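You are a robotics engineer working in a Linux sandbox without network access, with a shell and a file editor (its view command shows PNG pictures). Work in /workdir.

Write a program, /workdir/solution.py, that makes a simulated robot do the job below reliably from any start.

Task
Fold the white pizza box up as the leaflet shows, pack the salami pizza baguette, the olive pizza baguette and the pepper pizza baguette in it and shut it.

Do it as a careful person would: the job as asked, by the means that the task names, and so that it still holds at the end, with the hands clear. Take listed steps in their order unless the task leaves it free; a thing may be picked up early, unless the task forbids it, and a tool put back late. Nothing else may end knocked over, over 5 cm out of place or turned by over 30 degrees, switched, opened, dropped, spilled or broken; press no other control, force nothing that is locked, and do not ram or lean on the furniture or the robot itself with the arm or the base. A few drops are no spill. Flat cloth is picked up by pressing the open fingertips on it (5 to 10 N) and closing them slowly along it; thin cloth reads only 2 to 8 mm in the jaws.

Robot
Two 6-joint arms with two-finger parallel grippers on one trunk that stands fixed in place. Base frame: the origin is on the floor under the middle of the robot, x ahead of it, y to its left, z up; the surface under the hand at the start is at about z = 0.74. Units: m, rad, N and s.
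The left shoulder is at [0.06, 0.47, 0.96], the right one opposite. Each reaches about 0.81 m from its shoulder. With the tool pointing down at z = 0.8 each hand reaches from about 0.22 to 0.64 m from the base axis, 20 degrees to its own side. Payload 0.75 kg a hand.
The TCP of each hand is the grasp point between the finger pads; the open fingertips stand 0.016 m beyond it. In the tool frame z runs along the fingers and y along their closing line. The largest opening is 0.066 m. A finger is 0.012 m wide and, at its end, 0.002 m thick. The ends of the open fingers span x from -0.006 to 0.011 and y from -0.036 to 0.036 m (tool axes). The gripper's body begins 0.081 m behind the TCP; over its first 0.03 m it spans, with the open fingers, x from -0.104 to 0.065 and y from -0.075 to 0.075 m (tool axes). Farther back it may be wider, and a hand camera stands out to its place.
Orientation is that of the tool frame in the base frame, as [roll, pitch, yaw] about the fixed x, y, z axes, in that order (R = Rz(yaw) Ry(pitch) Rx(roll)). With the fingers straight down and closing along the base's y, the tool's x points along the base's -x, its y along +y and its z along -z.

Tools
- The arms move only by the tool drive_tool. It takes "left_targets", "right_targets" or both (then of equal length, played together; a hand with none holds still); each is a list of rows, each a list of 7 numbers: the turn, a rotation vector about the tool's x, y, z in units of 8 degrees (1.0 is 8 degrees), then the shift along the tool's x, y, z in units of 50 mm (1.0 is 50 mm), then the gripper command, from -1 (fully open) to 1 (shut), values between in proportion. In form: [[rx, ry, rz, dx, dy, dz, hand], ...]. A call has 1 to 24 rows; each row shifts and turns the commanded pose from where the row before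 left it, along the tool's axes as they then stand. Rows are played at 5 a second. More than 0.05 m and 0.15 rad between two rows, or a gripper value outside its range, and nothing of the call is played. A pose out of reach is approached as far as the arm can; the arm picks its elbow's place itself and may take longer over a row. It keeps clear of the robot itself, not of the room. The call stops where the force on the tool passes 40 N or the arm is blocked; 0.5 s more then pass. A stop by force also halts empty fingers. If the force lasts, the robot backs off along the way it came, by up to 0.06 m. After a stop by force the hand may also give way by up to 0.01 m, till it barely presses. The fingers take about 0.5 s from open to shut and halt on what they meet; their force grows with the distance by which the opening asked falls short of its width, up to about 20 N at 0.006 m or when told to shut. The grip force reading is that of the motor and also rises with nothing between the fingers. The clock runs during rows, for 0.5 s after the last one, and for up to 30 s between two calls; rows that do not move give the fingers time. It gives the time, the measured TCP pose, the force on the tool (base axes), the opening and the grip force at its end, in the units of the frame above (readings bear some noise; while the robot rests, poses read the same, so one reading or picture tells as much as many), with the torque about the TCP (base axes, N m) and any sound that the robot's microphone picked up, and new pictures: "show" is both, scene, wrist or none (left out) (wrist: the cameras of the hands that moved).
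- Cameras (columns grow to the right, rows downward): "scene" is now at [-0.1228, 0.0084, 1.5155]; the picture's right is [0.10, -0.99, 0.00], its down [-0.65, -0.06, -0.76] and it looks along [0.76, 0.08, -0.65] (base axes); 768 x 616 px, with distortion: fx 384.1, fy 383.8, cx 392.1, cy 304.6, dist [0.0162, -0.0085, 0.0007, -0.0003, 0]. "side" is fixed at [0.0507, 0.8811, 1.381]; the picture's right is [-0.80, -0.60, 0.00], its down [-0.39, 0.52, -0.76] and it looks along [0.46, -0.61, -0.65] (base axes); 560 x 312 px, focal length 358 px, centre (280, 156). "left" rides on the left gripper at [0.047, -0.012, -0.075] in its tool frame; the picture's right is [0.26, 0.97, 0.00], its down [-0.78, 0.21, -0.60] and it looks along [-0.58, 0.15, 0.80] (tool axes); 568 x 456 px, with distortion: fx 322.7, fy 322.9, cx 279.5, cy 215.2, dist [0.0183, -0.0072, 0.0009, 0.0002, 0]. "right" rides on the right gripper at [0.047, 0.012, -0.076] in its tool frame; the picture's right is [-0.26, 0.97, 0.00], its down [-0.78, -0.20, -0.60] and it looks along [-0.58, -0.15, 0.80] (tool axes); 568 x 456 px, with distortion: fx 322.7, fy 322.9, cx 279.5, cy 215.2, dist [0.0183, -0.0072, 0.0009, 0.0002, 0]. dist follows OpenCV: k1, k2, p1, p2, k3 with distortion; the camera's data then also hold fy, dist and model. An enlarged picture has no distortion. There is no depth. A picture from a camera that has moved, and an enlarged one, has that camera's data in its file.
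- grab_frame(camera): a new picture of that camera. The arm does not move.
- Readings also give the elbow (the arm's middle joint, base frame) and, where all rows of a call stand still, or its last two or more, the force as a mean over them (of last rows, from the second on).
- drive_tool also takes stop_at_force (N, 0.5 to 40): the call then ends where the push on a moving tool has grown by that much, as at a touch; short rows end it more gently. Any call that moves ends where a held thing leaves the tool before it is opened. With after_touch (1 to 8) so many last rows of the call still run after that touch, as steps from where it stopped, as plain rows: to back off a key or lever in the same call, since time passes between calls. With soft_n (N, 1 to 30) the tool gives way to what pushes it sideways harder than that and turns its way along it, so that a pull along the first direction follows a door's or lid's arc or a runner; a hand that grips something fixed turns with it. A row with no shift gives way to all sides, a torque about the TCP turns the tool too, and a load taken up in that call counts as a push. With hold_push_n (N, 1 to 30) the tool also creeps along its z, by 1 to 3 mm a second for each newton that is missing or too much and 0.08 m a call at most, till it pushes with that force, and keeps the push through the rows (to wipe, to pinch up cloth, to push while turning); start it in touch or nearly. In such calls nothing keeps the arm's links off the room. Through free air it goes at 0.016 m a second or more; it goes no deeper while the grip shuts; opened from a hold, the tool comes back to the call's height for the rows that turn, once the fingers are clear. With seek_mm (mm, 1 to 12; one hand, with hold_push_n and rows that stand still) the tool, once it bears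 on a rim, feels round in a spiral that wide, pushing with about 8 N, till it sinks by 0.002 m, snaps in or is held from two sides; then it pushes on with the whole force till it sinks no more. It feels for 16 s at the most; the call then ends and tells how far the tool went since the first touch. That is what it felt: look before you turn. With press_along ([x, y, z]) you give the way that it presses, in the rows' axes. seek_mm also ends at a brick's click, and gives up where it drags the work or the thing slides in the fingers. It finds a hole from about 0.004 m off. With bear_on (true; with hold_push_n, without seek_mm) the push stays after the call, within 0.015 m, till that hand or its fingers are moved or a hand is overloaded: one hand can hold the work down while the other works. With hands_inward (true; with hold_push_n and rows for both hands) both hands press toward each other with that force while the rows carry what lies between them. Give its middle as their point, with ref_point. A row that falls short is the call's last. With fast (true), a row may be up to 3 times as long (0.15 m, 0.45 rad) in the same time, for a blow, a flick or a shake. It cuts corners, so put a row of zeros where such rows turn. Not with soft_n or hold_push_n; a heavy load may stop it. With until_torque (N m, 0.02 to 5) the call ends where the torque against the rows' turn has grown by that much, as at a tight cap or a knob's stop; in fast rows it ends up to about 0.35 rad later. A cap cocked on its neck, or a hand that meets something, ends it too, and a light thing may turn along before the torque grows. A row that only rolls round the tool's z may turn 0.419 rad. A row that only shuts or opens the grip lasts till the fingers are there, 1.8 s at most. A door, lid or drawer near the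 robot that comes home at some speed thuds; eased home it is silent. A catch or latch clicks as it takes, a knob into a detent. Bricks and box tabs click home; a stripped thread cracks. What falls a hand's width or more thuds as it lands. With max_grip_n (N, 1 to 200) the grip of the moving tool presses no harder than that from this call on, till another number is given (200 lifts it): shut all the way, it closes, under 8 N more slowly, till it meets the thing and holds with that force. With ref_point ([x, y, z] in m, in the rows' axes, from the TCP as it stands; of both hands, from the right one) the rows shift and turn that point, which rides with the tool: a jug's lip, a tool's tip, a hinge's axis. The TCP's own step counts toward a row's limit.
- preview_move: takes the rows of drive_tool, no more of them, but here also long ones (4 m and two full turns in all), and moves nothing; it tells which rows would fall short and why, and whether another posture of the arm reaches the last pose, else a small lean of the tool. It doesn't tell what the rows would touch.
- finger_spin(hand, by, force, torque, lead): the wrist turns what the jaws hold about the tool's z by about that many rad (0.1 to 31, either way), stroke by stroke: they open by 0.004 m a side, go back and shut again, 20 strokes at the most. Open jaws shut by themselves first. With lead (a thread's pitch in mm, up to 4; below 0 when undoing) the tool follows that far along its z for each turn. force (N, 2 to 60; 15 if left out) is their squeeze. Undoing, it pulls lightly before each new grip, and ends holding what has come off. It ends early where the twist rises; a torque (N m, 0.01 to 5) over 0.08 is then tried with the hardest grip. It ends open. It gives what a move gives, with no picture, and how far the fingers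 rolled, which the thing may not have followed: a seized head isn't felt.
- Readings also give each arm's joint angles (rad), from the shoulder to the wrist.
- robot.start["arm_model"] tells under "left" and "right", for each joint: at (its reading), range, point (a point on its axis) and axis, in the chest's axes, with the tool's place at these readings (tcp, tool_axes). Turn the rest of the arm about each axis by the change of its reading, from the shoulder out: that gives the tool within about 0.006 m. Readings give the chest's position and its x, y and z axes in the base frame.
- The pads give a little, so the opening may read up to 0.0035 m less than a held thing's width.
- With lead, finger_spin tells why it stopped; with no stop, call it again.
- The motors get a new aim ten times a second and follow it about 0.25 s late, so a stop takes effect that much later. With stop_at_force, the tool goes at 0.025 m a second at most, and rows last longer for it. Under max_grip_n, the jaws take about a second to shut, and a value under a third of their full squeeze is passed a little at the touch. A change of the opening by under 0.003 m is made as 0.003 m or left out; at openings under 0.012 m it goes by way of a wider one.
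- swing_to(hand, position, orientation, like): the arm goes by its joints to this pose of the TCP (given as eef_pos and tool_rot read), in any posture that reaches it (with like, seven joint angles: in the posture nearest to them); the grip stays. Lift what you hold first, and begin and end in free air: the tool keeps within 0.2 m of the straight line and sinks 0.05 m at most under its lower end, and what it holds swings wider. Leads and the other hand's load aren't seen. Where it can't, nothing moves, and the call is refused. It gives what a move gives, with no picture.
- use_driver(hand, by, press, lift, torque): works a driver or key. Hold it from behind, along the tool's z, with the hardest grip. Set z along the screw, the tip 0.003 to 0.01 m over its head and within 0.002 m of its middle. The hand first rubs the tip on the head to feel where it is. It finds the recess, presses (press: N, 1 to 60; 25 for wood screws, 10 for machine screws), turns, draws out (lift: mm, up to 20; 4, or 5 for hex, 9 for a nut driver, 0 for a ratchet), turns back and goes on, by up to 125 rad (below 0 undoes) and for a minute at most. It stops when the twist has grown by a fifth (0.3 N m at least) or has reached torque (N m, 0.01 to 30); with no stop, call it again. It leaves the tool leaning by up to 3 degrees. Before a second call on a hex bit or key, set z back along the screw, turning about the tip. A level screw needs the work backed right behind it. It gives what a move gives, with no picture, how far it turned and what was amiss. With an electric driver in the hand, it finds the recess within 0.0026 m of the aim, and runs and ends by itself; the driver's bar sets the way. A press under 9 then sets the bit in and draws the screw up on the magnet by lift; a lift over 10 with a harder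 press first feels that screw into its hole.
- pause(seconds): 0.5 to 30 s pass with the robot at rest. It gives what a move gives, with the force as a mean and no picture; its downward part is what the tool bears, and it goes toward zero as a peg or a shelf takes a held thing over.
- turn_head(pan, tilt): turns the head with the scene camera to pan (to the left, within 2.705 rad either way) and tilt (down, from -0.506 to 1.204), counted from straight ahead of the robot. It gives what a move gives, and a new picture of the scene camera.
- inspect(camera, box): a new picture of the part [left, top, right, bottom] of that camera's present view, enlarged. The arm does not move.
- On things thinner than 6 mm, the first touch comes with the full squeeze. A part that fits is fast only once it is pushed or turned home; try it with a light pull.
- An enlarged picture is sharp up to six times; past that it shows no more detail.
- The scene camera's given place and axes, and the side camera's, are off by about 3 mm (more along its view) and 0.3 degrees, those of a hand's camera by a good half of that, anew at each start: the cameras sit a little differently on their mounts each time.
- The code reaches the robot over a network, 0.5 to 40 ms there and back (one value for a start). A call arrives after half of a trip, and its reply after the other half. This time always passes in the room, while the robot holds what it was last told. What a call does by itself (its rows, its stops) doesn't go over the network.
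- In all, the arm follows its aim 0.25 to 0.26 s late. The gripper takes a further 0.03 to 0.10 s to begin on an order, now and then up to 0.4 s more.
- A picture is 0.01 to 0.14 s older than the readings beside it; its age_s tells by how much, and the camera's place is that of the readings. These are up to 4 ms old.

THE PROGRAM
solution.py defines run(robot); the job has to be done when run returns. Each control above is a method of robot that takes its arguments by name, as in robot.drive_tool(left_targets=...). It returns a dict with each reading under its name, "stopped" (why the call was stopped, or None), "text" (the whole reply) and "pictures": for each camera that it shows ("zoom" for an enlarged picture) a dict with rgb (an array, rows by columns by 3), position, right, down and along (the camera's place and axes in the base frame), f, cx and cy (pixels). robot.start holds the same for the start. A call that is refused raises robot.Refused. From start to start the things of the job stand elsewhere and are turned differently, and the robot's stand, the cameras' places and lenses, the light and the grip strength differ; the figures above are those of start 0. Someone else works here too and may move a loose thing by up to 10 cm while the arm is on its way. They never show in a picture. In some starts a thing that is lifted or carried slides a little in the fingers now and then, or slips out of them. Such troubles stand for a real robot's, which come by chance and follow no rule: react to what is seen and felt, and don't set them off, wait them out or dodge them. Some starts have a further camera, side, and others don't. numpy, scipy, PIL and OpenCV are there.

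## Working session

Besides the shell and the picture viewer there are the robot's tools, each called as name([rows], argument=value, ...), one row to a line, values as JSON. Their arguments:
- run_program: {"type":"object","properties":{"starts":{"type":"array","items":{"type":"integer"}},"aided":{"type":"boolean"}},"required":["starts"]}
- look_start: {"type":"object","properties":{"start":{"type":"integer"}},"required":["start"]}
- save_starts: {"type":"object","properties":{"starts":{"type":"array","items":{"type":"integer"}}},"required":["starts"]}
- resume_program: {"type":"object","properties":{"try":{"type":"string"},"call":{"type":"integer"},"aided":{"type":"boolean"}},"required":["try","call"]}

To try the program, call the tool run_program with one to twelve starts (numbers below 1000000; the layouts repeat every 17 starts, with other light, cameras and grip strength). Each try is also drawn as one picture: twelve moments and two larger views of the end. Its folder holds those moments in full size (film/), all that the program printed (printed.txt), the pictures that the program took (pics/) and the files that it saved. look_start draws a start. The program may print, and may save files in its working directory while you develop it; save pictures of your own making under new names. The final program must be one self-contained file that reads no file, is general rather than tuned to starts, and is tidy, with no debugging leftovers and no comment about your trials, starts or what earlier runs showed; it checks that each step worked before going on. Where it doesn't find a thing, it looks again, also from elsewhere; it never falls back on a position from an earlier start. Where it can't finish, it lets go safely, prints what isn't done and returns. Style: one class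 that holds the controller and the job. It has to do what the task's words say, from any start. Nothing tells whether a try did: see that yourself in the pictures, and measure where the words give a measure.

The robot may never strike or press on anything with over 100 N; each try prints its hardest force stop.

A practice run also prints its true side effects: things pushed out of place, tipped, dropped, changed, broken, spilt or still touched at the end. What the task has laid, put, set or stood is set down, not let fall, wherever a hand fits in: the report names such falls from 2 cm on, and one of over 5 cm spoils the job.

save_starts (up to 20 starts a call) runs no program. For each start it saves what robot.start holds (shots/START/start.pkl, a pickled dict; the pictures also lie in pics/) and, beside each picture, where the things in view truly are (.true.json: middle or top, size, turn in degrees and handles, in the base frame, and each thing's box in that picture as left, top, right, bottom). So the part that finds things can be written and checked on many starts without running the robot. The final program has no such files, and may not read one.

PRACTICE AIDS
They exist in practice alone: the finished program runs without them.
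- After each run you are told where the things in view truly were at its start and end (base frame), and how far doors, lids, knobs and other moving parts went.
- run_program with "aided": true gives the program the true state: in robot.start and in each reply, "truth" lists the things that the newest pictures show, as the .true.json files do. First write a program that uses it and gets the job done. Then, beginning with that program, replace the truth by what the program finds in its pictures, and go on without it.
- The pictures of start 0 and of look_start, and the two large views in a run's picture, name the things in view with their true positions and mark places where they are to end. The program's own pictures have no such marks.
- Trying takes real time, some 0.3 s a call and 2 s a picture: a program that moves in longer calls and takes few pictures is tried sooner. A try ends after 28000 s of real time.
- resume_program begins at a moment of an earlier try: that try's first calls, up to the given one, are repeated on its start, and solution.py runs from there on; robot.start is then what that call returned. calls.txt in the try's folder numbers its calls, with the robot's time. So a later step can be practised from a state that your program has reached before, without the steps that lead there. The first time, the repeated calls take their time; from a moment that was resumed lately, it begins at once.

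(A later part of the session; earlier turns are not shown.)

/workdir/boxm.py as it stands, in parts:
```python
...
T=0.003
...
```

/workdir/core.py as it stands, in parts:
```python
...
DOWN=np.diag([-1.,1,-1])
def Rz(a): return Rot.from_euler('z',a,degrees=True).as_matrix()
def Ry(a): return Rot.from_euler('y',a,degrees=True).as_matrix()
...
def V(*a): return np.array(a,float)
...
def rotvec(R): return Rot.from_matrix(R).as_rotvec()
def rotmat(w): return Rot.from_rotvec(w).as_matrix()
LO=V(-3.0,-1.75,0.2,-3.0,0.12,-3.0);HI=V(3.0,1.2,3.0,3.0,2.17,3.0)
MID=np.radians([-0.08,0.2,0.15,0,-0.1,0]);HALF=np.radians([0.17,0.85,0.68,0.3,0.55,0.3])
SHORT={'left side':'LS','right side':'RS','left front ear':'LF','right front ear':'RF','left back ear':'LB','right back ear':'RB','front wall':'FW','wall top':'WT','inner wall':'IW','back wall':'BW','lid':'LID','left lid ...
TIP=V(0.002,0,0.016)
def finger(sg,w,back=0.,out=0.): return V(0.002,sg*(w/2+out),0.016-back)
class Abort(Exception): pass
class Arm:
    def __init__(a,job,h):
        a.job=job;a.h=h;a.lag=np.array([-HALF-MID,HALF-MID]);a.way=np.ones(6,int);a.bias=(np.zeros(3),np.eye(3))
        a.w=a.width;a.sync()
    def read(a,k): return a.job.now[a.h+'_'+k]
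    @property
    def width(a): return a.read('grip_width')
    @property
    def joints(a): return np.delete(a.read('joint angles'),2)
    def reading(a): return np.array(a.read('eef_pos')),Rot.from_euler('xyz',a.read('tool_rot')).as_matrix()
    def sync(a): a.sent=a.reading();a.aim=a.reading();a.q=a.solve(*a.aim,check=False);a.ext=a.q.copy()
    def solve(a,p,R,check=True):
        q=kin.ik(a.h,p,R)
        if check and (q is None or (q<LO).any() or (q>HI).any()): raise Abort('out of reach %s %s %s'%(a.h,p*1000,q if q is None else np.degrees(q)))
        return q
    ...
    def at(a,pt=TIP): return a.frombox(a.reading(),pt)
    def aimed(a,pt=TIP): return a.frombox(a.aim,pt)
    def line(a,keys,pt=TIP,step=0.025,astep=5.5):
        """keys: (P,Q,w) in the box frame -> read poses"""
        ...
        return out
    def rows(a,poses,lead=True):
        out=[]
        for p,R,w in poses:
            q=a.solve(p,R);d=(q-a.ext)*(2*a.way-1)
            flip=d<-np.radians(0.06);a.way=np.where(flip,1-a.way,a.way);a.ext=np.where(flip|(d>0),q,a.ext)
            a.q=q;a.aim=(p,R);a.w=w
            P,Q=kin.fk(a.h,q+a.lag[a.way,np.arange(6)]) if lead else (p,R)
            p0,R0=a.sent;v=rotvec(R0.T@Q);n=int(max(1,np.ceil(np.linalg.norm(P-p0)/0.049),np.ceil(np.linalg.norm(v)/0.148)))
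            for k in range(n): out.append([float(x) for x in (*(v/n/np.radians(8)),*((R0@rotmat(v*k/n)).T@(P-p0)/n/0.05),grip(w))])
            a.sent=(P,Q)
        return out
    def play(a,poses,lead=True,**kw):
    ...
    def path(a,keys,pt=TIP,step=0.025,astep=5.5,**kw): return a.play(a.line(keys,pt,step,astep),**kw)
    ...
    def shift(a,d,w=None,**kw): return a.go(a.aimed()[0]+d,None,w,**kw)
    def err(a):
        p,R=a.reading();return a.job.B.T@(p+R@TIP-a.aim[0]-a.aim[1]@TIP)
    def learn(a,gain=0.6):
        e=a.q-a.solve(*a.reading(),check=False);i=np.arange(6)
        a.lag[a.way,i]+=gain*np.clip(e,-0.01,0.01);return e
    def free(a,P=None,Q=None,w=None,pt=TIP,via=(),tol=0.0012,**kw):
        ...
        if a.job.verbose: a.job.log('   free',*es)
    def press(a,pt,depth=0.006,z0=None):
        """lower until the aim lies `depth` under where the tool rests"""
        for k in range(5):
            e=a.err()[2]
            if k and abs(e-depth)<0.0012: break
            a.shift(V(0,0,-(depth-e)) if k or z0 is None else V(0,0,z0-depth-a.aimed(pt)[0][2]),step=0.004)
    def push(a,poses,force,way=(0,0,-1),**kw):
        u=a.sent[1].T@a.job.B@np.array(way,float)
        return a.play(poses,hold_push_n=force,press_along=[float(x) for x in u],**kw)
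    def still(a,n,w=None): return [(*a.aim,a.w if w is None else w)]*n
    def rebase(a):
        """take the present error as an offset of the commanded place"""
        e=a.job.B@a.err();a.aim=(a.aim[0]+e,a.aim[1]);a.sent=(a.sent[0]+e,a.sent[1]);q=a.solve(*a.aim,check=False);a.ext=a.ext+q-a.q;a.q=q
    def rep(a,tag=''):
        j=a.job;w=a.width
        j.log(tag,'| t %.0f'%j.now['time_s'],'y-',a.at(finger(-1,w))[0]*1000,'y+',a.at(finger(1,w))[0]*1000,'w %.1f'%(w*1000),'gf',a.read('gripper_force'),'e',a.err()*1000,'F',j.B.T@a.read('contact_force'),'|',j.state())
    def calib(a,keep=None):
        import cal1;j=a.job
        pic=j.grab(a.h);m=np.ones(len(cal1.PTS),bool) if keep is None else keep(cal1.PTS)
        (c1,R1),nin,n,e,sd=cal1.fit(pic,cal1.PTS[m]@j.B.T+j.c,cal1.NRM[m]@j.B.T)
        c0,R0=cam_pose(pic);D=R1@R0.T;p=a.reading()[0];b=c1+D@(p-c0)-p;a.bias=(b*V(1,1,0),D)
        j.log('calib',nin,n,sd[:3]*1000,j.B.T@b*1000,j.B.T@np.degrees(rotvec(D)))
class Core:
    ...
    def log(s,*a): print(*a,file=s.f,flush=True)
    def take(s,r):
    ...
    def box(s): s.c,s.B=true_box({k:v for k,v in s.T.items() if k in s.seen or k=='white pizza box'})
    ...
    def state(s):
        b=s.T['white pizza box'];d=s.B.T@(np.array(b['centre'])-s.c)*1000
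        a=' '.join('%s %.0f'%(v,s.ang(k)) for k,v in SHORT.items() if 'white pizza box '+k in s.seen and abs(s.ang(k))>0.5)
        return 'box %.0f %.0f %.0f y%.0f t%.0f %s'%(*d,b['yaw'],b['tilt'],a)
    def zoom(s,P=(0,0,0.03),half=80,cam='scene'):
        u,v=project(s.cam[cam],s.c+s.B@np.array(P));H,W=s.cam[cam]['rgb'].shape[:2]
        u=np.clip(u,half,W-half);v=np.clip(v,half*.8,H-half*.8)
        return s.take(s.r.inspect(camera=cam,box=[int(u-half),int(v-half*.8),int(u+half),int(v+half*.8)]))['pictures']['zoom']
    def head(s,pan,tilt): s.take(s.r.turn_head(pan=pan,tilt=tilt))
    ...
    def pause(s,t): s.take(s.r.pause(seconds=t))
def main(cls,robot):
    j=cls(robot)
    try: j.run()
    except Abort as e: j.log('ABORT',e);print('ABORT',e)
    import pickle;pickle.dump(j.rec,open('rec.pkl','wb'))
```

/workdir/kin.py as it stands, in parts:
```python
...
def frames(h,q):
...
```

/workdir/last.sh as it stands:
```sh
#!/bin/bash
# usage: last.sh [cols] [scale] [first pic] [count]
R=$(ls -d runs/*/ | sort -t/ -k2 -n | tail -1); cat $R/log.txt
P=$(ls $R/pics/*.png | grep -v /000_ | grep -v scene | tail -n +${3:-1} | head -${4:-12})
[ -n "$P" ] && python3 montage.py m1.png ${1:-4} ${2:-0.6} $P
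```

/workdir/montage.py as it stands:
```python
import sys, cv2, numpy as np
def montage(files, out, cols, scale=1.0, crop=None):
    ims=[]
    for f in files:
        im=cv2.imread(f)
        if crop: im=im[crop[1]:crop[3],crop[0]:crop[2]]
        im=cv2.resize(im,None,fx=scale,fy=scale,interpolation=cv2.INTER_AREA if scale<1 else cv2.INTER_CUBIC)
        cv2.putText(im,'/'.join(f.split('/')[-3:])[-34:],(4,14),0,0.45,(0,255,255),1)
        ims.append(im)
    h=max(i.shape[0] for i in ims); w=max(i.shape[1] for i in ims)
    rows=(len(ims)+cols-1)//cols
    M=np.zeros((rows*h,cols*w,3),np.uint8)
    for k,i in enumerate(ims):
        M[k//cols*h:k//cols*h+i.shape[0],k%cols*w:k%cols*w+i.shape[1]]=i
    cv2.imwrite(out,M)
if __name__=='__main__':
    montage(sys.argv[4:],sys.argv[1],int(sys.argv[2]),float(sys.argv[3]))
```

```bash
cd /workdir && cat > id6.py <<'EOF'
import pickle,sys,kin,numpy as np
np.set_printoptions(precision=2,suppress=True,linewidth=170)
for tag,qc,r0,W0,r1,j1,W1 in pickle.load(open(sys.argv[1],'rb')):
    J=kin.jac('left',r1)
    print(tag,'lag0',np.degrees(qc-r0)[1:3],'lag',np.degrees(qc-j1),'t3',-J[:3,:3].T@W1[:3],'tw',-J[3:,3:].T@W1[3:])
EOF
python3 id6.py runs/014_start2/id.pkl
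```

```text
(0, 'a') lag0 [ 0.68 -0.49] lag [-0.13  0.65 -0.4   0.22  0.23  0.28] t3 [-0.   -0.52 -2.36] tw [0.04 0.27 0.02]
(0, 'm') lag0 [-0.8   0.44] lag [-0.17 -0.71  0.39 -0.4  -0.34  0.24] t3 [0.02 0.07 2.21] tw [-0.09 -0.16 -0.03]
(0, 'b') lag0 [-1.01  0.48] lag [ 0.18 -0.93  0.38 -0.79 -0.38  0.53] t3 [0.08 0.19 2.85] tw [-0.07 -0.25 -0.08]
(0, 'p') lag0 [ 0.49 -0.26] lag [ 0.23  0.38 -0.12 -0.52  0.07  0.64] t3 [ 0.15 -0.17 -1.01] tw [-0.    0.14  0.  ]
(1, 'a') lag0 [ 0.56 -0.32] lag [-0.06  0.49 -0.04  0.39  0.03  0.18] t3 [ 0.16 -1.19 -3.7 ] tw [0.08 0.26 0.02]
(1, 'm') lag0 [-1.35  0.24] lag [-0.16 -1.22  0.06  0.11 -0.13  0.25] t3 [0.29 0.5  3.45] tw [-0.05 -0.23 -0.04]
(1, 'b') lag0 [-1.34  0.27] lag [-0.04 -1.32  0.17 -0.28 -0.23  0.15] t3 [-0.1   0.36  3.41] tw [-0.08 -0.27 -0.06]
(1, 'p') lag0 [ 0.87 -0.8 ] lag [ 0.07  0.67 -0.45 -0.    0.16  0.48] t3 [ 0.34 -0.75 -2.91] tw [0.08 0.26 0.06]
(1, 'c') lag0 [-0.21 -0.03] lag [ 0.02 -0.25  0.04 -0.01 -0.21  0.03] t3 [ 0.24 -1.06 -2.51] tw [0.06 0.27 0.  ]
(1, 0, -1) lag0 [-0.2   0.07] lag [-0.07 -0.25  0.15 -0.01 -0.21  0.03] t3 [ 0.43 -0.83 -2.05] tw [0.05 0.21 0.  ]
(1, 0, 1) lag0 [-0.21  0.17] lag [ 0.1  -0.25  0.21 -0.01 -0.33  0.03] t3 [-0.05 -0.76 -1.58] tw [0.04 0.16 0.01]
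(1, 1, -1) lag0 [-0.6   0.14] lag [ 0.02 -0.68  0.15 -0.01 -0.21  0.03] t3 [-0.1   0.16  1.6 ] tw [ 0.06 -0.22  0.02]
(1, 1, 1) lag0 [0.19 0.23] lag [ 0.02  0.17  0.15 -0.07 -0.04  0.03] t3 [-0.21  0.13 -0.39] tw [ 0.04  0.   -0.04]
(1, 2, -1) lag0 [-0.26 -0.09] lag [ 0.02 -0.25 -0.13 -0.01 -0.16  0.03] t3 [ 0.23 -0.84 -2.25] tw [-0.07  0.28 -0.01]
(1, 2, 1) lag0 [-0.2   0.15] lag [ 0.02 -0.25  0.09 -0.07  0.07  0.09] t3 [-0.23  0.77  1.61] tw [ 0.07 -0.19 -0.  ]
(1, 3, -1) lag0 [-0.18 -0.24] lag [ 0.02 -0.25 -0.19 -0.16 -0.04  0.2 ] t3 [ 0.13 -1.68 -2.57] tw [-0.04  0.29 -0.01]
(1, 3, 1) lag0 [-0.24 -0.07] lag [ 0.02 -0.25 -0.07  0.14 -0.16  0.09] t3 [ 0.02 -0.85 -1.94] tw [-0.06  0.2   0.  ]
(1, 4, -1) lag0 [-0.22 -0.05] lag [ 0.02 -0.25 -0.07 -0.01 -0.2   0.09] t3 [-0.39  0.11  0.47] tw [ 0.05 -0.28 -0.  ]
(1, 4, 1) lag0 [-0.23 -0.02] lag [ 0.02 -0.14 -0.07 -0.07  0.23  0.2 ] t3 [-0.28 -0.22  0.01] tw [0.08 0.27 0.02]
(1, 5, -1) lag0 [-0.25  0.04] lag [ 0.02 -0.14  0.04 -0.07 -0.16  0.05] t3 [-0.6  -0.44 -1.34] tw [0.05 0.26 0.02]
(1, 5, 1) lag0 [-0.18 -0.01] lag [ 0.02 -0.14  0.04 -0.07 -0.16  0.35] t3 [ 0.18 -0.73 -1.32] tw [ 0.03  0.23 -0.03]
(2, 'a') lag0 [ 0.3  -0.09] lag [-0.09  0.14  0.3   0.22 -0.25  0.03] t3 [-0.15 -2.1  -3.99] tw [0.05 0.26 0.  ]
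(2, 'm') lag0 [-2.43  1.19] lag [-0.31 -2.25  0.92 -0.11 -0.52 -0.3 ] t3 [0.27 1.41 4.52] tw [-0.07 -0.24 -0.03]
(2, 'b') lag0 [-2.13  0.79] lag [-0.07 -1.96  0.4  -0.28 -0.34 -0.  ] t3 [-0.4   1.04  4.08] tw [-0.1  -0.24 -0.02]
(2, 'p') lag0 [0.08 0.45] lag [ 0.03  0.15  0.41  0.11 -0.41  0.44] t3 [-0.18 -1.09 -2.58] tw [0.1  0.13 0.04]
(3, 'a') lag0 [ 0.61 -0.39] lag [ 0.16  0.45 -0.08 -0.24 -0.29  0.38] t3 [ 1.14 -0.49 -2.66] tw [0.06 0.25 0.05]
(3, 'm') lag0 [-1.68  0.89] lag [-0.11 -1.6   0.6  -0.23 -0.68  0.33] t3 [-0.72 -0.79  2.07] tw [-0.04 -0.28 -0.02]
(3, 'b') lag0 [-1.55  0.52] lag [-0.1  -1.42  0.42 -0.22 -0.38 -0.12] t3 [-0.52 -1.11  1.73] tw [-0.11 -0.25 -0.11]
(3, 'p') lag0 [ 0.53 -0.4 ] lag [-0.    0.46 -0.2  -0.46 -0.16  0.5 ] t3 [ 0.85  0.15 -2.37] tw [0.05 0.27 0.05]
```

```bash
cd /workdir && python3 - <<'EOF'
s=open('core.py').read()
s=s.replace("""            flip=d<-np.radians(0.06);a.way=np.where(flip,1-a.way,a.way);a.ext=np.where(flip|(d>0),q,a.ext)
""","""            flip=(d<-np.radians(0.06))&(lead is True);a.way=np.where(flip,1-a.way,a.way);a.ext=np.where(flip|(d>0)|(lead is not True),q,a.ext)
""")
s=s.replace("""        return a.play(poses,hold_push_n""","""        return a.play(poses,lead='keep',hold_push_n""")
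open('core.py','w').write(s)
EOF
cat > solution.py <<'EOF'
import sys; sys.path.insert(0,'/workdir')
from core import *
Q0=Rz(-90)@DOWN
class J(Core):
    def drag(s,dx):
        a=s.L;Q=Q0
        a.free((-0.02,0.1,0.007),Q,0.03);a.push(a.still(5),6);a.push(a.line([(a.aimed()[0]+s.B.T@V(dx,0,0),None,None)],step=0.006),6);a.rep('drag');a.shift(V(0,0,0.04));a.rebase();s.box()
    def stage(s,sg,w,phi0,phi1,wc,force=12,sq=9,X=0.099,hold=0):
        a=s.L;pt=finger(-sg,w)
        a.free((sg*X,0,0.008),Ry(-sg*phi0)@Q0,w,pt=pt,tol=0.002)
        a.push(a.still(6),force)
        a.push(a.still(1,wc),force,max_grip_n=sq);a.rep('shut')
        for phi in np.linspace(phi0,phi1,3)[1:]:
            pt=finger(-sg,a.width,out=0.002)
            a.push(a.line([(None,Ry(-sg*phi)@Q0,wc)],pt,astep=2),force);a.rep('roll %d'%phi)
        if hold: s.pause(hold)
        P=a.aimed(pt)[0];a.w=a.width
        a.push(a.line([(P,None,0.066)],finger(-sg,0.066,out=0.002),step=0.002),force);a.rep('opened')
        a.push(a.line([(P,Q0,0.066)],finger(-sg,0.066,out=0.002),astep=4),5);a.rep('back')
        a.shift(V(0,0,0.03));a.rebase();a.rep('up');s.box()
    def lift(s,sg,hold):
        a=s.L;w=0.063
        a.free((sg*0.128,0,0.09),Q0,w)
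        a.free((sg*0.098,0,0.04),Q0,w,pt=finger(-sg,w));a.calib()
        s.stage(sg,w,-2.5,20,0.048,hold=hold)
        s.stage(sg,w,0,30,0.04,hold=hold)
        s.stage(sg,w,0,30,0.035,X=0.101,hold=hold)
        s.zoom((sg*.1,0,0.03))
        a.shift(V(0,0,0.06))
    def run(s):
        s.R.free((0.3,-0.35,0.3),DOWN)
        s.head(0.45,0.9);s.box();a=s.L
        s.drag(-0.055)
        s.lift(1,0)
        s.lift(-1,5)
def run(robot): main(J,robot)
EOF
```

```text
(no output)
```

run_program(starts=[2], aided=true)

```text
start 2: the program ran to its end; ended at 151 s after 92 calls; force stops 4, the hardest at 62 N; side effects: none; picture: runs/015_start2/film.png
truly, at the start (base frame, m): white pizza box middle [0.461, 0.281, 0.741], turned -3.0 degrees; salami pizza baguette middle [0.536, -0.107, 0.754], turned 87.0 degrees; white pizza box inside top [0.461, 0.283, 0.743], turned -3.0 degrees; olive pizza baguette middle [0.456, -0.097, 0.754], turned 85.0 degrees; pepper pizza baguette middle [0.377, -0.086, 0.754], turned 83.0 degrees; white pizza box left side middle [0.33, 0.287, 0.741], turned to 0.0 degrees (shut 90.0, open 0.0); white pizza box front wall middle [0.455, 0.15, 0.741], turned to -0.0 degrees (shut 90.0, open 0.0); white pizza box left front ear middle [0.324, 0.155, 0.741], turned to -0.0 degrees (shut 90.0, open 0.0); white pizza box wall top middle [0.454, 0.122, 0.741], turned to -0.0 degrees (shut 90.0, open 0.0); white pizza box left back ear middle [0.336, 0.418, 0.741], turned to 0.0 degrees (shut 90.0, open 0.0); white pizza box back wall middle [0.467, 0.412, 0.741], turned to 0.0 degrees (shut 90.0, open 0.0); baking tray middle [0.456, -0.097, 0.746], turned 85.0 degrees; white pizza box inner wall middle [0.453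, 0.095, 0.741], turned to 0.0 degrees (shut 90.0, open 0.0); white pizza box right side middle [0.592, 0.275, 0.741], turned to 0.0 degrees (shut 90.0, open 0.0); white pizza box right front ear middle [0.586, 0.143, 0.741], turned to -0.0 degrees (shut 90.0, open 0.0); white pizza box right back ear middle [0.598, 0.406, 0.741], turned to 0.0 degrees (shut 90.0, open 0.0)
truly, at the end (base frame, m): white pizza box middle [0.459, 0.279, 0.741], turned -2.0 degrees; salami pizza baguette middle [0.536, -0.107, 0.754], turned 87.0 degrees; white pizza box inside top [0.459, 0.281, 0.743], turned -2.0 degrees; olive pizza baguette middle [0.456, -0.097, 0.754], turned 85.0 degrees; pepper pizza baguette middle [0.377, -0.086, 0.754], turned 83.0 degrees; white pizza box left side middle [0.328, 0.283, 0.741], turned to 0.0 degrees (shut 90.0, open 0.0); white pizza box left back ear middle [0.332, 0.414, 0.742], turned to 0.7 degrees (shut 90.0, open 0.0); white pizza box left front ear middle [0.324, 0.151, 0.742], turned to 0.3 degrees (shut 90.0, open 0.0); white pizza box back wall middle [0.463, 0.41, 0.741], turned to -0.0 degrees (shut 90.0, open 0.0); white pizza box front wall middle [0.455, 0.148, 0.742], turned to 0.0 degrees (shut 90.0, open 0.0); white pizza box wall top middle [0.454, 0.12, 0.742], turned to -0.0 degrees (shut 90.0, open 0.0); white pizza box inner wall middle [0.453, 0.093, 0.742], turned to -0.0 degrees (shut 90.0, open 0.0); white pizza box left lid wing middle [0.345, 0.543, 0.742], turned to 0.0 degrees (shut 90.0, open 0.0); white pizza box right side middle [0.59, 0.275, 0.742], turned to 0.2 degrees (shut 90.0, open 0.0); white pizza box lid middle [0.466, 0.536, 0.741], turned to 0.0 degrees (shut 90.0, open 0.0); white pizza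 box right back ear middle [0.593, 0.406, 0.742], turned to 0.2 degrees (shut 90.0, open 0.0)
truly, parts that move: white pizza box left side turns from 90 (shut) to 0 (open) degrees: 0 at the start, 0 to 0.7 on the way, 0 at the end; white pizza box front wall turns from 90 (shut) to 0 (open) degrees: -0 at the start, -0 to 0.2 on the way, 0 at the end; white pizza box left front ear turns from 90 (shut) to 0 (open) degrees: -0 at the start, -0 to 0.3 on the way, 0.3 at the end; white pizza box wall top turns from 90 (shut) to 0 (open) degrees: -0 at the start, -0 to -0 on the way, -0 at the end; white pizza box left back ear turns from 90 (shut) to 0 (open) degrees: 0 at the start, 0 to 0.7 on the way, 0.7 at the end; white pizza box back wall turns from 90 (shut) to 0 (open) degrees: 0 at the start, 0 to 0.1 on the way, -0 at the end; white pizza box inner wall turns from 90 (shut) to 0 (open) degrees: 0 at the start, 0 to 0 on the way, -0 at the end; white pizza box right side turns from 90 (shut) to 0 (open) degrees: 0 at the start, 0 to 0.4 on the way, 0.2 at the end
```

```bash
cd /workdir && ./last.sh 4 0.5
```

```text
drag | t 17 y- [-66.3  94.5   3. ] y+ [-37.5  94.5   5. ] w 28.8 gf 0.1 e [23.  -2.9 -3. ] F [11.9 -1.6 10.2] | box -37 -3 1 y-2 t0 
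calib 123 126 [0.7 0.7 1.2] [-2.5 -0.1  0.7] [ 0.1 -0.5 -1.2]
shut | t 36 y- [106.8  -0.9   2.9] y+ [161.3  -0.7   0.9] w 54.5 gf 9.2 e [ 3.6 -0.8 -4.7] F [ 1.2  0.2 14.5] | box 8 -3 1 y-1 t0 
roll 8 | t 38 y- [112.2  -2.2   3. ] y+ [160.3  -2.   10.7] w 48.7 gf 0.6 e [ 6.1 -2.1 -5.5] F [ 5.5 -2.6 13.6] | box 14 -3 1 y-2 t0 
roll 20 | t 40 y- [115.3  -2.4   2.7] y+ [160.6  -2.3  19.7] w 48.3 gf 0.5 e [ 9.1 -2.4 -6.1] F [ 1.5 -1.6 14.8] | box 16 -4 1 y-2 t0 
opened | t 42 y- [114.8  -2.7   2.7] y+ [176.   -2.4  26.9] w 65.8 gf 0.1 e [ 8.4 -2.6 -5.5] F [-15.6   5.9  17.7] | box 16 -4 1 y-1 t0 
back | t 43 y- [110.8  -2.    3. ] y+ [175.9  -1.9   4.4] w 65.2 gf 0.1 e [ 4.2 -2.  -4.6] F [-8.2  3.3  7.2] | box 14 -3 1 y-2 t0 
up | t 44 y- [109.5  -0.3  30.7] y+ [175.2  -0.3  31.5] w 65.7 gf 0.2 e [ 0.  0. -0.] F [ 8.6 -3.2 -4. ] | box 13 -3 1 y-2 t0 
shut | t 52 y- [114.   -1.2   3. ] y+ [154.5  -1.3   3.2] w 40.5 gf 2.3 e [ 3.7 -1.3 -4.9] F [-16.3   4.4  13.8] | box 15 -1 1 y-2 t0 
roll 15 | t 54 y- [119.8  -2.1   2.6] y+ [158.3  -2.   13.4] w 40.0 gf 1.0 e [ 9.3 -2.1 -5.8] F [ 2.4 -0.9 16.2] | box 21 -3 1 y-2 t0 
roll 30 | t 56 y- [127.   -2.    3.1] y+ [160.   -1.3  23.8] w 38.9 gf 0.0 e [15.9 -1.6 -5.6] F [-0.6 -3.  13.5] | box 27 -6 1 y-1 t0 
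opened | t 58 y- [126.2  -2.1   3.1] y+ [180.5  -1.2  37.9] w 64.5 gf 0.0 e [14.5 -1.7 -5.1] F [-9.3  3.8 15.6] | box 27 -5 1 y-1 t0 
back | t 60 y- [117.3  -1.4   3.1] y+ [182.5  -1.3   4.7] w 65.2 gf 0.0 e [ 6.4 -1.4 -4.2] F [-9.3  1.9  9. ] | box 20 -3 1 y-1 t0 
up | t 61 y- [114.3  -0.1  29.3] y+ [180.1  -0.1  30.3] w 65.8 gf 0.0 e [-0. -0.  0.] F [11.2 -4.6 -3.9] | box 19 -2 1 y-1 t0 
shut | t 69 y- [115.3  -1.    3.1] y+ [151.9  -1.1   3.2] w 36.5 gf 2.6 e [ 1.1 -1.1 -4.9] F [-13.1   3.2  13.2] | box 16 1 1 y-2 t0 
roll 15 | t 71 y- [122.8  -1.5   2.8] y+ [157.5  -1.4  12.2] w 36.0 gf 0.9 e [ 8.3 -1.5 -5.8] F [ 2.  -3.3 16.7] | box 23 -1 1 y-1 t0 
roll 30 | t 73 y- [131.2  -1.1   3. ] y+ [160.6  -0.4  21.5] w 34.7 gf 0.1 e [16.  -0.8 -5.9] F [ 2.2 -3.8 12.8] | box 31 -4 1 y0 t0 
opened | t 75 y- [129.8  -1.2   2.9] y+ [184.5  -0.5  37.5] w 64.7 gf 0.0 e [14.3 -1.  -5.5] F [-10.7   4.1  14.2] | box 29 -4 1 y0 t0 
back | t 77 y- [117.4   0.7   3. ] y+ [182.5   0.8   4.1] w 65.1 gf 0.1 e [ 2.4  0.6 -4.6] F [-10.9   3.8   8.5] | box 20 -0 1 y-1 t0 
up | t 78 y- [114.    2.8  34.7] y+ [179.8   2.7  35.5] w 65.8 gf 0.1 e [-0. -0.  0.] F [ 5.7 -1.8 -3.7] | box 18 1 1 y-1 t0 
calib 181 191 [0.4 0.5 0.8] [-3.8  0.4  0.7] [-0.1 -0.2 -1.4]
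   text: stopped in row 5 (left hand): the force on the tool passed its limit at 54 N (the readings are from after the stop); the commanded pose is now the measured one
shut | t 98 y- [-158.5    0.4    2.2] y+ [-102.4    0.2    2.7] w 56.1 gf 8.4 e [1.3 2.8 0.8] F [-5.2 -0.7  9.9] | box -0 -1 1 y-1 t0 LS 1
roll 8 | t 100 y- [-151.1    0.5   11.4] y+ [-103.6    0.3    3.5] w 48.2 gf 0.0 e [4.  2.6 0.2] F [-5.4  0.9 14.3] | box -1 -1 1 y-1 t0 LS 1
roll 20 | t 102 y- [-148.     0.4   21.1] y+ [-103.5   -0.     4.2] w 47.6 gf 0.1 e [4.4 2.4 0.5] F [-2.4  1.5 16.6] | box -1 -1 1 y-1 t0 LS 1
opened | t 109 y- [-164.1    0.6   28.3] y+ [-103.5    0.4    4.2] w 65.2 gf 0.1 e [4.7 2.7 1.1] F [ 9.3 -3.8 12. ] | box -1 -1 1 y-1 t0 LS 1
back | t 111 y- [-170.2    2.     5.2] y+ [-104.3    1.6    2.7] w 65.9 gf 0.1 e [3.3 4.  0.7] F [ 6.3 -6.2  8. ] | box -2 0 1 y-2 t0 LS 1
up | t 112 y- [-155.6   -7.9   59.4] y+ [-89.7  -8.1  59.9] w 65.9 gf 0.1 e [ 0. -0. -0.] F [-1.1  0.8 -4.8] | box -2 0 1 y-2 t0 LS 1
   text: stopped in row 6 (left hand): the force on the tool passed its limit at 62 N (the readings are from after the stop); the commanded pose is now the measured one
shut | t 117 y- [-153.2   12.3    4.1] y+ [-113.    12.2    2.8] w 40.2 gf 0.0 e [6.9 4.6 0.1] F [-5.4  2.6 15. ] | box -2 4 1 y-2 t0 LS 1
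roll 15 | t 119 y- [-151.6   12.    14.5] y+ [-113.1   11.7    3.5] w 40.0 gf 0.1 e [6.9 4.  0.3] F [-4.6  2.1 15.4] | box -2 4 1 y-2 t0 LS 1
roll 30 | t 121 y- [-147.    12.4   25.1] y+ [-112.7   11.9    4.9] w 39.8 gf 0.0 e [7.2 4.3 0.9] F [-1.5  1.3 14.8] | box -2 4 1 y-2 t0 LS 1
opened | t 128 y- [-167.8   12.2   39. ] y+ [-112.8   11.8    4.9] w 64.7 gf 0.0 e [8.  4.1 1.5] F [10.3 -3.1 12.7] | box -2 4 1 y-2 t0 LS 1
back | t 130 y- [-179.7   13.1    5.2] y+ [-113.8   12.6    2.9] w 65.9 gf 0.1 e [6.3 5.  1. ] F [ 7.1 -6.8  4.9] | box -3 4 1 y-2 t0 LS 1
up | t 132 y- [-166.     4.6   58. ] y+ [-100.1    4.2   58.8] w 65.9 gf 0.1 e [0. 0. 0.] F [ 0.4  0.9 -7.3] | box -3 4 1 y-2 t0 LS 1
   text: stopped in row 6 (left hand): the force on the tool passed its limit at 43 N (the readings are from after the stop); the commanded pose is now the measured one
   text: stopped in row 4 (left hand): the force on the tool passed its limit at 40 N (the readings are from after the stop); the commanded pose is now the measured one
shut | t 135 y- [-164.9    6.     4.4] y+ [-114.6    6.1    2.9] w 50.3 gf 0.1 e [2.6 0.8 0.2] F [-6.7  1.  15.1] | box 3 -2 1 y-1 t0 LB 1
roll 15 | t 137 y- [-152.5    6.6   12.8] y+ [-118.3    6.3    3.7] w 35.4 gf 0.0 e [ 6.   1.1 -1.7] F [-2.4  1.5 16. ] | box 0 -1 1 y-2 t0 LB 1
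roll 30 | t 139 y- [-148.4    6.9   22.4] y+ [-118.1    6.6    4.7] w 35.0 gf 0.0 e [ 6.2  1.4 -1.1] F [-0.5  0.4 15.9] | box 0 -1 1 y-2 t0 LB 1
opened | t 147 y- [-173.6    6.9   38.4] y+ [-118.1    6.6    4.6] w 65.0 gf 0.1 e [ 6.9  1.4 -0.8] F [11.  -4.  13.9] | box 0 -1 1 y-2 t0 LB 1
back | t 149 y- [-185.2    7.2    4.4] y+ [-119.4    7.2    2.7] w 65.8 gf 0.1 e [ 5.1  1.9 -1.3] F [ 5.  -3.9 10.5] | box -1 -1 1 y-2 t0 LB 1
up | t 150 y- [-170.6   -1.5   55.9] y+ [-104.7   -1.7   57. ] w 65.9 gf 0.1 e [-0. -0.  0.] F [-1.7  1.  -6.1] | box -1 -1 1 y-2 t0 LB 1
```

```bash
cd /workdir && python3 - <<'EOF'
import pickle,kin,numpy as np
np.set_printoptions(precision=2,suppress=True,linewidth=170)
rec=pickle.load(open('runs/015_start2/rec.pkl','rb'))
for t,arms in rec:
    if 76<t<99 or 110<t<117:
        qc,q,W,way,(p,R)=arms[0];q=kin.ik('left',p,R)
        print('%.1f'%t,np.round(p*1000,1),'lag',np.degrees(qc-q),way,W[:3])
EOF
```

```text
77.4 [599.6 271.  759.6] lag [-0.56  2.58 -7.09 -0.29  6.22 -0.55] [0 1 0 0 1 0] [-10.8   4.1   8.5]
78.5 [596.6 273.1 791.1] lag [-0.44  0.19 -8.74 -0.39  6.63 -0.35] [0 0 0 0 1 0] [ 5.7 -1.9 -3.7]
79.7 [593.3 274.  850.8] lag [-0.72  0.69 -9.1  -0.3   6.06 -0.7 ] [0 0 0 0 1 0] [-1.2 -0.1 -4.6]
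82.8 [327.4 275.3 828.4] lag [-1.37 -2.5  -2.27 -0.18  3.78 -1.21] [1 0 1 1 0 1] [ 7.6 -4.1 -2.2]
83.5 [348.9 264.5 850.7] lag [-1.47 -1.84 -3.98  0.22  4.41 -1.64] [0 0 0 1 1 0] [-0.8  0.7 -5.7]
84.2 [325.9 280.9 836.1] lag [-1.49 -2.13 -2.26 -0.18  4.25 -1.23] [0 0 1 1 1 0] [ 6.1 -5.  -4.2]
84.9 [348.6 269.  854.4] lag [-1.51 -1.61 -4.05  0.12  4.23 -1.55] [0 0 0 0 1 0] [-0.4  0.5 -7.1]
86.6 [325.5 277.7 769.9] lag [-1.33 -1.53 -1.68 -0.17  3.71 -1.18] [1 1 1 1 0 1] [0.8 0.  3.3]
87.5 [350.1 267.2 799. ] lag [-1.41 -2.54 -3.05  0.03  4.3  -1.59] [0 0 0 0 1 0] [-1.9  0.3 -6.4]
88.5 [331.5 280.4 789.5] lag [-1.41 -2.8  -1.87  0.1   4.24 -1.61] [0 0 1 1 1 0] [ 5.9 -3.7 -4.2]
89.2 [349.6 268.2 801.9] lag [-1.39 -2.62 -2.94  0.31  4.05 -1.73] [0 0 0 1 1 0] [-1.3  0.5 -4.6]
91.0 [336.7 272.1 757.6] lag [-1.2   0.89 -0.73 -0.1   1.63 -1.61] [1 1 1 0 0 1] [-2.5 -0.2  5.7]
92.7 [336.9 273.7 758.4] lag [-0.42  1.84 -0.36 -0.55 -0.15  0.62] [1 1 1 0 0 1] [-8.3 -1.  10.8]
98.2 [338.4 274.7 758.4] lag [-0.16  1.68 -0.03 -0.51 -0.56  0.91] [1 1 1 0 0 1] [-5.2 -0.6  9.9]
110.6 [332.3 276.2 759.9] lag [ 0.32  1.24  0.85 -0.58 -1.66  1.04] [1 1 1 0 0 1] [ 6.2 -6.3  8. ]
111.7 [346.1 266.7 815.7] lag [ 0.25 -0.46 -0.2  -0.24 -1.27  0.52] [1 0 0 0 1 1] [-1.1  0.8 -4.8]
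113.3 [327.  284.8 759.3] lag [-1.14  2.4  -3.33 -0.15  2.96 -1.59] [0 1 1 0 0 0] [-3.3  2.5  3.1]
115.0 [330.6 286.3 759.8] lag [-0.68  1.55  0.07 -0.42 -0.05  0.31] [0 1 1 0 0 0] [-10.1  -1.7  13. ]
116.8 [334.3 289.1 759.4] lag [ 0.07  1.29  0.48 -0.35 -0.27  0.77] [0 1 1 0 0 0] [-5.3  2.8 15. ]
```

```bash
cd /workdir && cat > id7.py <<'EOF'
import pickle,sys,kin,numpy as np
np.set_printoptions(precision=2,suppress=True,linewidth=170)
D=[]
for f in ['runs/011_start2/rec.pkl','runs/014_start2/rec.pkl']:
    rec=pickle.load(open(f,'rb'));prev=None;way=np.zeros(6)
    for t,arms in rec:
        qc,q,W,_,(p,R)=arms[0];q=kin.ik('left',p,R)
        if prev is not None:
            dq=q-prev[1];moved=(np.abs(dq)>np.radians(0.5))
            if (p+R[:,2]*.016)[2]>0.7445 and np.abs(qc-prev[0]).max()>1e-4: D.append((q,qc-q,np.sign(dq)*moved,p,R))
        prev=(qc,q)
for j in range(6):
    A=[];b=[]
    for q,lag,s,p,R in D:
        if not s[j]: continue
        _,_,ax,pts=kin.frames('left',q);r=lambda x:np.hypot(*(x-pts[0])[:2]);rw=r(pts[3]);re=r(pts[2]);rt=r(p)
        dz=np.linalg.solve(kin.jac('left',q),[0,0,1,0,0,0])[j]
        A.append([1,s[j],rw-.42,s[j]*(rw-.42),dz*rw*rw*.01]);b.append(np.degrees(lag[j]))
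    A=np.array(A);b=np.array(b)
    for cols in ([0,1],[0,1,2,3],[0,1,3,4]):
        x=np.linalg.lstsq(A[:,cols],b,rcond=1e-3)[0];print(j,len(b),cols,x,'res %.2f'%(A[:,cols]@x-b).std())
EOF
python3 id7.py
```

```text
0 38 [0, 1] [-0.02  0.15] res 0.11
0 38 [0, 1, 2, 3] [-0.01  0.16 -0.54 -0.18] res 0.10
0 38 [0, 1, 3, 4] [-0.02  0.15 -0.18  0.  ] res 0.11
1 54 [0, 1] [-0.44  0.98] res 0.45
1 54 [0, 1, 2, 3] [-0.42  0.99 -3.61  2.08] res 0.27
1 54 [0, 1, 3, 4] [-0.45  0.97  2.    0.  ] res 0.41
2 56 [0, 1] [0.15 0.46] res 0.28
2 56 [0, 1, 2, 3] [0.15 0.48 1.94 0.16] res 0.22
2 56 [0, 1, 3, 4] [  0.03   0.48   0.13 -78.28] res 0.25
3 24 [0, 1] [-0.26  0.22] res 0.31
3 24 [0, 1, 2, 3] [-0.25  0.22  1.94  0.43] res 0.27
3 24 [0, 1, 3, 4] [-0.27  0.22  0.53  7.3 ] res 0.31
4 59 [0, 1] [-0.16  0.28] res 0.24
4 59 [0, 1, 2, 3] [-0.15  0.3  -1.33  0.02] res 0.21
4 59 [0, 1, 3, 4] [  0.15   0.3    0.07 -63.53] res 0.22
5 42 [0, 1] [0.3  0.15] res 0.28
5 42 [0, 1, 2, 3] [ 0.3   0.16 -1.32 -0.26] res 0.26
5 42 [0, 1, 3, 4] [ 0.29  0.15 -0.25 -2.58] res 0.28
```

```bash
cd /workdir && python3 - <<'EOF'
s=open('core.py').read()
s=s.replace("""MID=np.radians([-0.08,0.2,0.15,0,-0.1,0]);HALF=np.radians([0.17,0.85,0.68,0.3,0.55,0.3])
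""","""def lagmodel(q,way):
    d=kin.L1*np.sin(q[1]+kin.A1)+kin.L2*np.sin(q[1]+q[2])-0.42
    return np.radians(V(0,-0.42-3.6*d,0.15+1.9*d,0,-0.15-1.3*d,0)+way*V(0.15,0.95+2.1*d,0.45,0.25,0.3,0.2))
""")
a=s.index("class Arm:");b=s.index("    def read(a,k)")
s=s[:a]+"""class Arm:
    def __init__(a,job,h):
        a.job=job;a.h=h;a.way=np.zeros(6);a.bias=(np.zeros(3),np.eye(3));a.extra=np.zeros(6);a.lost=False
        a.w=a.width;a.sync()
"""+s[b:]
s=s.replace("a.ext=a.q.copy()\n","a.ext=a.q.copy();a.way=np.zeros(6);a.extra=np.zeros(6);a.lead=np.zeros(6);a.lost=False\n")
a=s.index("    def rows(a,poses");b=s.index("            p0,R0=a.sent;v=")
s=s[:a]+"""    def rows(a,poses,lead=True):
        out=[]
        for p,R,w in poses:
            q=a.solve(p,R);d=q-a.ext
            if lead is True:
                flip=(d*a.way<=0)&(np.abs(d)>np.radians(0.06));a.way=np.where(flip,np.sign(d),a.way);a.ext=np.where(d*a.way>0,q,a.ext)
                a.lead=lagmodel(q,a.way)+a.extra
            else: a.ext=q
            a.q=q;a.aim=(p,R);a.w=w
            P,Q=kin.fk(a.h,q+a.lead)
"""+s[b:]
a=s.index("    def learn(a");b=s.index("    def press(a")
s=s[:a]+"""    def free(a,P=None,Q=None,w=None,pt=TIP,via=(),tol=0.0015,atol=0.6,tries=3,**kw):
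        if a.lost: a.resync()
        poses=a.line(list(via)+[(P,Q,w)],pt)
        if len(poses)>1:
            (p,R,_),(p1,R1,w1)=poses[-2:];v=rotvec(R.T@R1)
            poses[-1:]=[(p+(p1-p)*k,R@rotmat(v*k),w1) for k in (.6,.88,1)]
        if len(poses)>6: a.extra*=0
        a.play(poses,**kw);es=[]
        for k in range(tries+1):
            ang=np.degrees(np.linalg.norm(rotvec(a.reading()[1].T@a.aim[1])));es.append(np.r_[a.err()*1000,ang])
            if k==tries or np.linalg.norm(a.err())<tol and ang<atol: break
            e=a.q-a.solve(*a.reading(),check=False);e=np.where(np.abs(e)>np.radians(0.07),e,0)
            back=e*a.way<0
            a.extra=np.clip(a.extra+np.where(back,-0.3*np.sign(e)*np.abs(lagmodel(a.q,1)-lagmodel(a.q,0)),0.9*e),-0.025,0.025)
            a.way=np.where(e!=0,np.sign(e),a.way);a.ext=a.q.copy();a.play(a.still(1))
        if a.job.verbose: a.job.log('   free',*es)
    def resync(a):
        j=a.job;p,R=a.reading()
        j.take(j.r.swing_to(hand=a.h,position=[float(x) for x in p],orientation=[float(x) for x in a.read('tool_rot')],like=a.read('joint angles')));a.sync()
"""+s[b:]
s=s.replace("""        return a.play(poses,lead='keep',hold_push_n""","""        a.lost=True
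        return a.play(poses,lead='keep',hold_push_n""")
a=s.index("    def rebase(a)");b=s.index("    def rep(a")
s=s[:a]+s[b:]
open('core.py','w').write(s)
EOF
cat > solution.py <<'EOF'
import sys; sys.path.insert(0,'/workdir')
from core import *
Q0=Rz(-90)@DOWN
class J(Core):
    verbose=True
    def drag(s,dx):
        a=s.L;Q=Q0
        a.free((-0.02,0.1,0.009),Q,0.0,via=[((-0.02,0.1,0.05),Q,0)]);a.push(a.still(5),6);a.push(a.line([(a.aimed()[0]+s.B.T@V(dx,0,0),None,None)],step=0.006),6);a.rep('drag');a.shift(V(0,0,0.04));s.box()
    def trial(s,sg,dphi,sq,force=12,X=0.099):
        a=s.L;w=0.062;pA=finger(-sg,w);pB=finger(sg,w);phi=-5
        a.free((sg*X,0,0.012),Ry(-sg*phi)@Q0,w,pt=pA,tol=0.002);s.verbose=False
        a.push(a.still(5),force);zs=[]
        z=lambda:np.array([a.at(finger(k*sg,a.width))[0][2] for k in (-1,1)])*1000
        zs.append(z())
        for k in range(8):
            gap=zs[-1][0]-zs[-1][1]-3
            if zs[-1][1]>zs[0][1]+0.15 or k>1 and zs[-1][0]>zs[-2][0]-0.1 and gap<0.8: break
            phi+=max(0.6,gap-0.5);a.push(a.line([(None,Ry(-sg*phi)@Q0,w)],pB),force);zs.append(z())
        phi+=dphi
        if dphi: a.push(a.line([(None,Ry(-sg*phi)@Q0,w)],pA),force);zs.append(z())
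        a.push(a.still(1,0.05),force,max_grip_n=sq);zs.append(z());w1=a.width;gf=a.read('gripper_force')
        pt=finger(-sg,a.width,out=0.002)
        a.push(a.line([(None,Ry(-sg*(phi+9))@Q0,0.05)],pt,astep=1.5),force)
        s.log(sg,dphi,sq,'phi %.1f'%phi,*zs,'w %.1f gf %.1f -> %.1f %.1f'%(w1*1000,gf,a.width*1000,a.read('gripper_force')),s.state())
        a.shift(V(0,0,0.03),0.062);s.box()
    def run(s):
        s.R.free((0.3,-0.35,0.3),DOWN)
        s.head(0.45,0.9);s.box();a=s.L
        s.drag(-0.07)
        for sg in (1,-1):
            s.verbose=True
            a.free((sg*0.098,0,0.05),Q0,0.062,pt=finger(-sg,0.062));a.calib()
            for dphi,sq in [(0,4),(0,8),(0,12),(0.6,4),(0.6,8)]: s.trial(sg,dphi,sq)
def run(robot): main(J,robot)
EOF
```

```text
(no output)
```

run_program(starts=[2], aided=true)

```text
start 2: the program ran to its end; ended at 162 s after 118 calls; force stops 0; side effects: none; picture: runs/016_start2/film.png
truly, at the start (base frame, m): white pizza box middle [0.461, 0.281, 0.741], turned -3.0 degrees; salami pizza baguette middle [0.536, -0.107, 0.754], turned 87.0 degrees; white pizza box inside top [0.461, 0.283, 0.743], turned -3.0 degrees; olive pizza baguette middle [0.456, -0.097, 0.754], turned 85.0 degrees; pepper pizza baguette middle [0.377, -0.086, 0.754], turned 83.0 degrees; white pizza box left side middle [0.33, 0.287, 0.741], turned to 0.0 degrees (shut 90.0, open 0.0); white pizza box front wall middle [0.455, 0.15, 0.741], turned to -0.0 degrees (shut 90.0, open 0.0); white pizza box left front ear middle [0.324, 0.155, 0.741], turned to -0.0 degrees (shut 90.0, open 0.0); white pizza box wall top middle [0.454, 0.122, 0.741], turned to -0.0 degrees (shut 90.0, open 0.0); white pizza box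 left back ear middle [0.336, 0.418, 0.741], turned to 0.0 degrees (shut 90.0, open 0.0); white pizza box back wall middle [0.467, 0.412, 0.741], turned to 0.0 degrees (shut 90.0, open 0.0); baking tray middle [0.456, -0.097, 0.746], turned 85.0 degrees; white pizza box inner wall middle [0.453, 0.095, 0.741], turned to 0.0 degrees (shut 90.0, open 0.0); white pizza box right side middle [0.592, 0.275, 0.741], turned to 0.0 degrees (shut 90.0, open 0.0); white pizza box right front ear middle [0.586, 0.143, 0.741], turned to -0.0 degrees (shut 90.0, open 0.0); white pizza box right back ear middle [0.598, 0.406, 0.741], turned to 0.0 degrees (shut 90.0, open 0.0)
truly, at the end (base frame, m): white pizza box middle [0.422, 0.282, 0.742], turned -3.0 degrees; salami pizza baguette middle [0.536, -0.107, 0.754], turned 87.0 degrees; white pizza box inside top [0.423, 0.284, 0.743], turned -3.0 degrees; olive pizza baguette middle [0.456, -0.097, 0.754], turned 85.0 degrees; pepper pizza baguette middle [0.377, -0.086, 0.754], turned 83.0 degrees; white pizza box left side middle [0.292, 0.29, 0.741], turned to -0.0 degrees (shut 90.0, open 0.0); white pizza box left front ear middle [0.284, 0.158, 0.742], turned to 1.1 degrees (shut 90.0, open 0.0); white pizza box left back ear middle [0.3, 0.421, 0.742], turned to 1.3 degrees (shut 90.0, open 0.0); white pizza box front wall middle [0.415, 0.151, 0.742], turned to 0.3 degrees (shut 90.0, open 0.0); white pizza box back wall middle [0.43, 0.413, 0.742], turned to -0.0 degrees (shut 90.0, open 0.0); white pizza box wall top middle [0.413, 0.124, 0.742], turned to 0.0 degrees (shut 90.0, open 0.0); white pizza box inner wall middle [0.411, 0.096, 0.742], turned to 0.0 degrees (shut 90.0, open 0.0); white pizza box right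 side middle [0.553, 0.275, 0.742], turned to 0.2 degrees (shut 90.0, open 0.0); white pizza box left lid wing middle [0.317, 0.55, 0.742], turned to 0.0 degrees (shut 90.0, open 0.0); white pizza box lid middle [0.438, 0.539, 0.742], turned to -0.0 degrees (shut 90.0, open 0.0); white pizza box right front ear middle [0.545, 0.142, 0.742], turned to 0.5 degrees (shut 90.0, open 0.0)
truly, parts that move: white pizza box left side turns from 90 (shut) to 0 (open) degrees: 0 at the start, -9.5 to 10.9 on the way, -0 at the end; white pizza box front wall turns from 90 (shut) to 0 (open) degrees: -0 at the start, -0 to 0.5 on the way, 0.3 at the end; white pizza box left front ear turns from 90 (shut) to 0 (open) degrees: -0 at the start, -0 to 1.2 on the way, 1.1 at the end; white pizza box wall top turns from 90 (shut) to 0 (open) degrees: -0 at the start, -0 to -0 on the way, 0 at the end; white pizza box left back ear turns from 90 (shut) to 0 (open) degrees: 0 at the start, 0 to 2.8 on the way, 1.3 at the end; white pizza box back wall turns from 90 (shut) to 0 (open) degrees: 0 at the start, -0.9 to 0.1 on the way, -0 at the end; white pizza box inner wall turns from 90 (shut) to 0 (open) degrees: 0 at the start, 0 to 0 on the way, 0 at the end; white pizza box right side turns from 90 (shut) to 0 (open) degrees: 0 at the start, 0 to 0.2 on the way, 0.2 at the end
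```

```bash
cd /workdir && ./last.sh 4 0.5
```

```text
   free [ 0.2 -1.8 -1.5  0.4] [-0.6 -2.5 -1.7  0.5] [ 0.2 -0.5  1.4  0.3]
   free [-0.2 -2.4 -0.5  0.7] [-0.2 -1.7 -0.6  0.5] [-0.   0.3 -1.7  0.1] [-1.2  0.7 -1.   0.4]
drag | t 17 y- [-69.7  94.4   2.8] y+ [-69.7  94.4   2.8] w 0.0 gf 17.5 e [20.2 -2.3 -6.2] F [12.5 -0.   9.2] | box -49 -5 1 y-2 t0 
   free [-4.3  0.7 -7.6  0.7] [-1.8 -0.2 -3.1  0.6] [-1.5  0.5 -2.9  0.5] [ 0.6  0.2 -1.1  0.2]
calib 122 125 [0.7 0.8 1.3] [-1.8 -0.5  3.3] [-0.  -0.7 -1.5]
   free [ 0.3 -0.5 -0.5  0.2]
1 0 4 phi -2.0 [5.5 0.2] [3.9 0.1] [3.4 0.1] [3.  0.8] [3. 1.] w 63.0 gf 2.4 -> 50.4 1.1 box 8 -1 1 y-2 t0 
1 0 8 phi -3.2 [7.3 4.5] [3.1 0.3] [2.7 0.7] [2.7 1.4] [2.6 1.8] w 50.3 gf 2.5 -> 49.8 1.9 box 5 -1 1 y-2 t0 
1 0 12 phi -3.2 [4.7 0.8] [3.2 0.2] [2.8 0.6] [2.8 1.2] [2.8 1.7] w 50.8 gf 2.2 -> 50.7 2.7 box 5 -2 1 y-2 t0 
1 0.6 4 phi -3.2 [4.8 1.4] [3.  0.4] [3.  1.1] [3.1 1.9] [2.9 2.1] w 55.2 gf 2.5 -> 55.0 2.1 box 3 -1 1 y-2 t0 
1 0.6 8 phi -1.1 [5.8 0.2] [3.8 0.1] [3.  0.1] [2.7 0.5] [2.7 1.1] [2.6 1.6] w 51.9 gf 3.1 -> 51.5 2.5 box 6 -1 1 y-3 t0 
   free [-2.3  1.9 -4.4  0.8] [-2.2 -0.  -1.3  0.4] [-0.7 -0.8 -0.2  0.3]
calib 169 179 [0.4 0.6 0.8] [-2.1 -1.   1.8] [-0.2 -0.5 -1.5]
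   free [ 0.9 -1.4  1.1  0.5]
-1 0 4 phi -2.4 [ 2.6 -3.5] [ 2.8 -1.2] [ 2.9 -0.5] w 58.0 gf 4.3 -> 57.7 4.1 box 1 -1 1 y-3 t0 LS 8
-1 0 8 phi -1.1 [ 4.1 -3.3] [ 3.5 -0.3] [3.7 0.5] w 51.9 gf 4.6 -> 49.1 0.0 box 0 -0 1 y-3 t0 LF 1 LB 1
-1 0 12 phi -1.6 [ 2.6 -4.3] [ 2.8 -1.3] [ 2.9 -0.3] w 59.5 gf 11.3 -> 59.1 10.2 box 1 -1 1 y-3 t0 LS 11 LF 1 LB 1
-1 0.6 4 phi -1.1 [ 4.4 -2.4] [ 3.6 -0.2] [3.6 0.8] [3.7 1.2] w 54.2 gf 2.7 -> 49.1 0.1 box -1 -0 1 y-3 t0 LF 1 LB 1
-1 0.6 8 phi -1.1 [ 2.9 -3.9] [ 2.7 -1.5] [ 2.8 -0.5] [ 2.8 -0.2] w 60.1 gf 5.9 -> 59.6 6.6 box 4 -2 1 y-3 t0 LS 11 LF 1 LB 1
```

```bash
cd /workdir && python3 - <<'EOF'
import cv2,numpy as np
a=cv2.imread('runs/016_start2/pics/'+sorted(f for f in __import__('os').listdir('runs/016_start2/pics') if f.endswith('left.png'))[-1])
b=cv2.imread('runs/012_start2/pics/'+sorted(f for f in __import__('os').listdir('runs/012_start2/pics') if f.endswith('left.png'))[-3])
g=lambda x:(255*(x/255.)**0.55).astype('u1')
cv2.imwrite('m1.png',cv2.resize(np.hstack([g(a),g(b)]),None,fx=1.3,fy=1.3))
EOF
ls runs/016_start2/film
```

```text
00_0s.png
01_12s.png
02_28s.png
03_40s.png
04_51s.png
05_67s.png
06_81s.png
07_99s.png
08_110s.png
09_124s.png
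10_147s.png
11_162s.png
```

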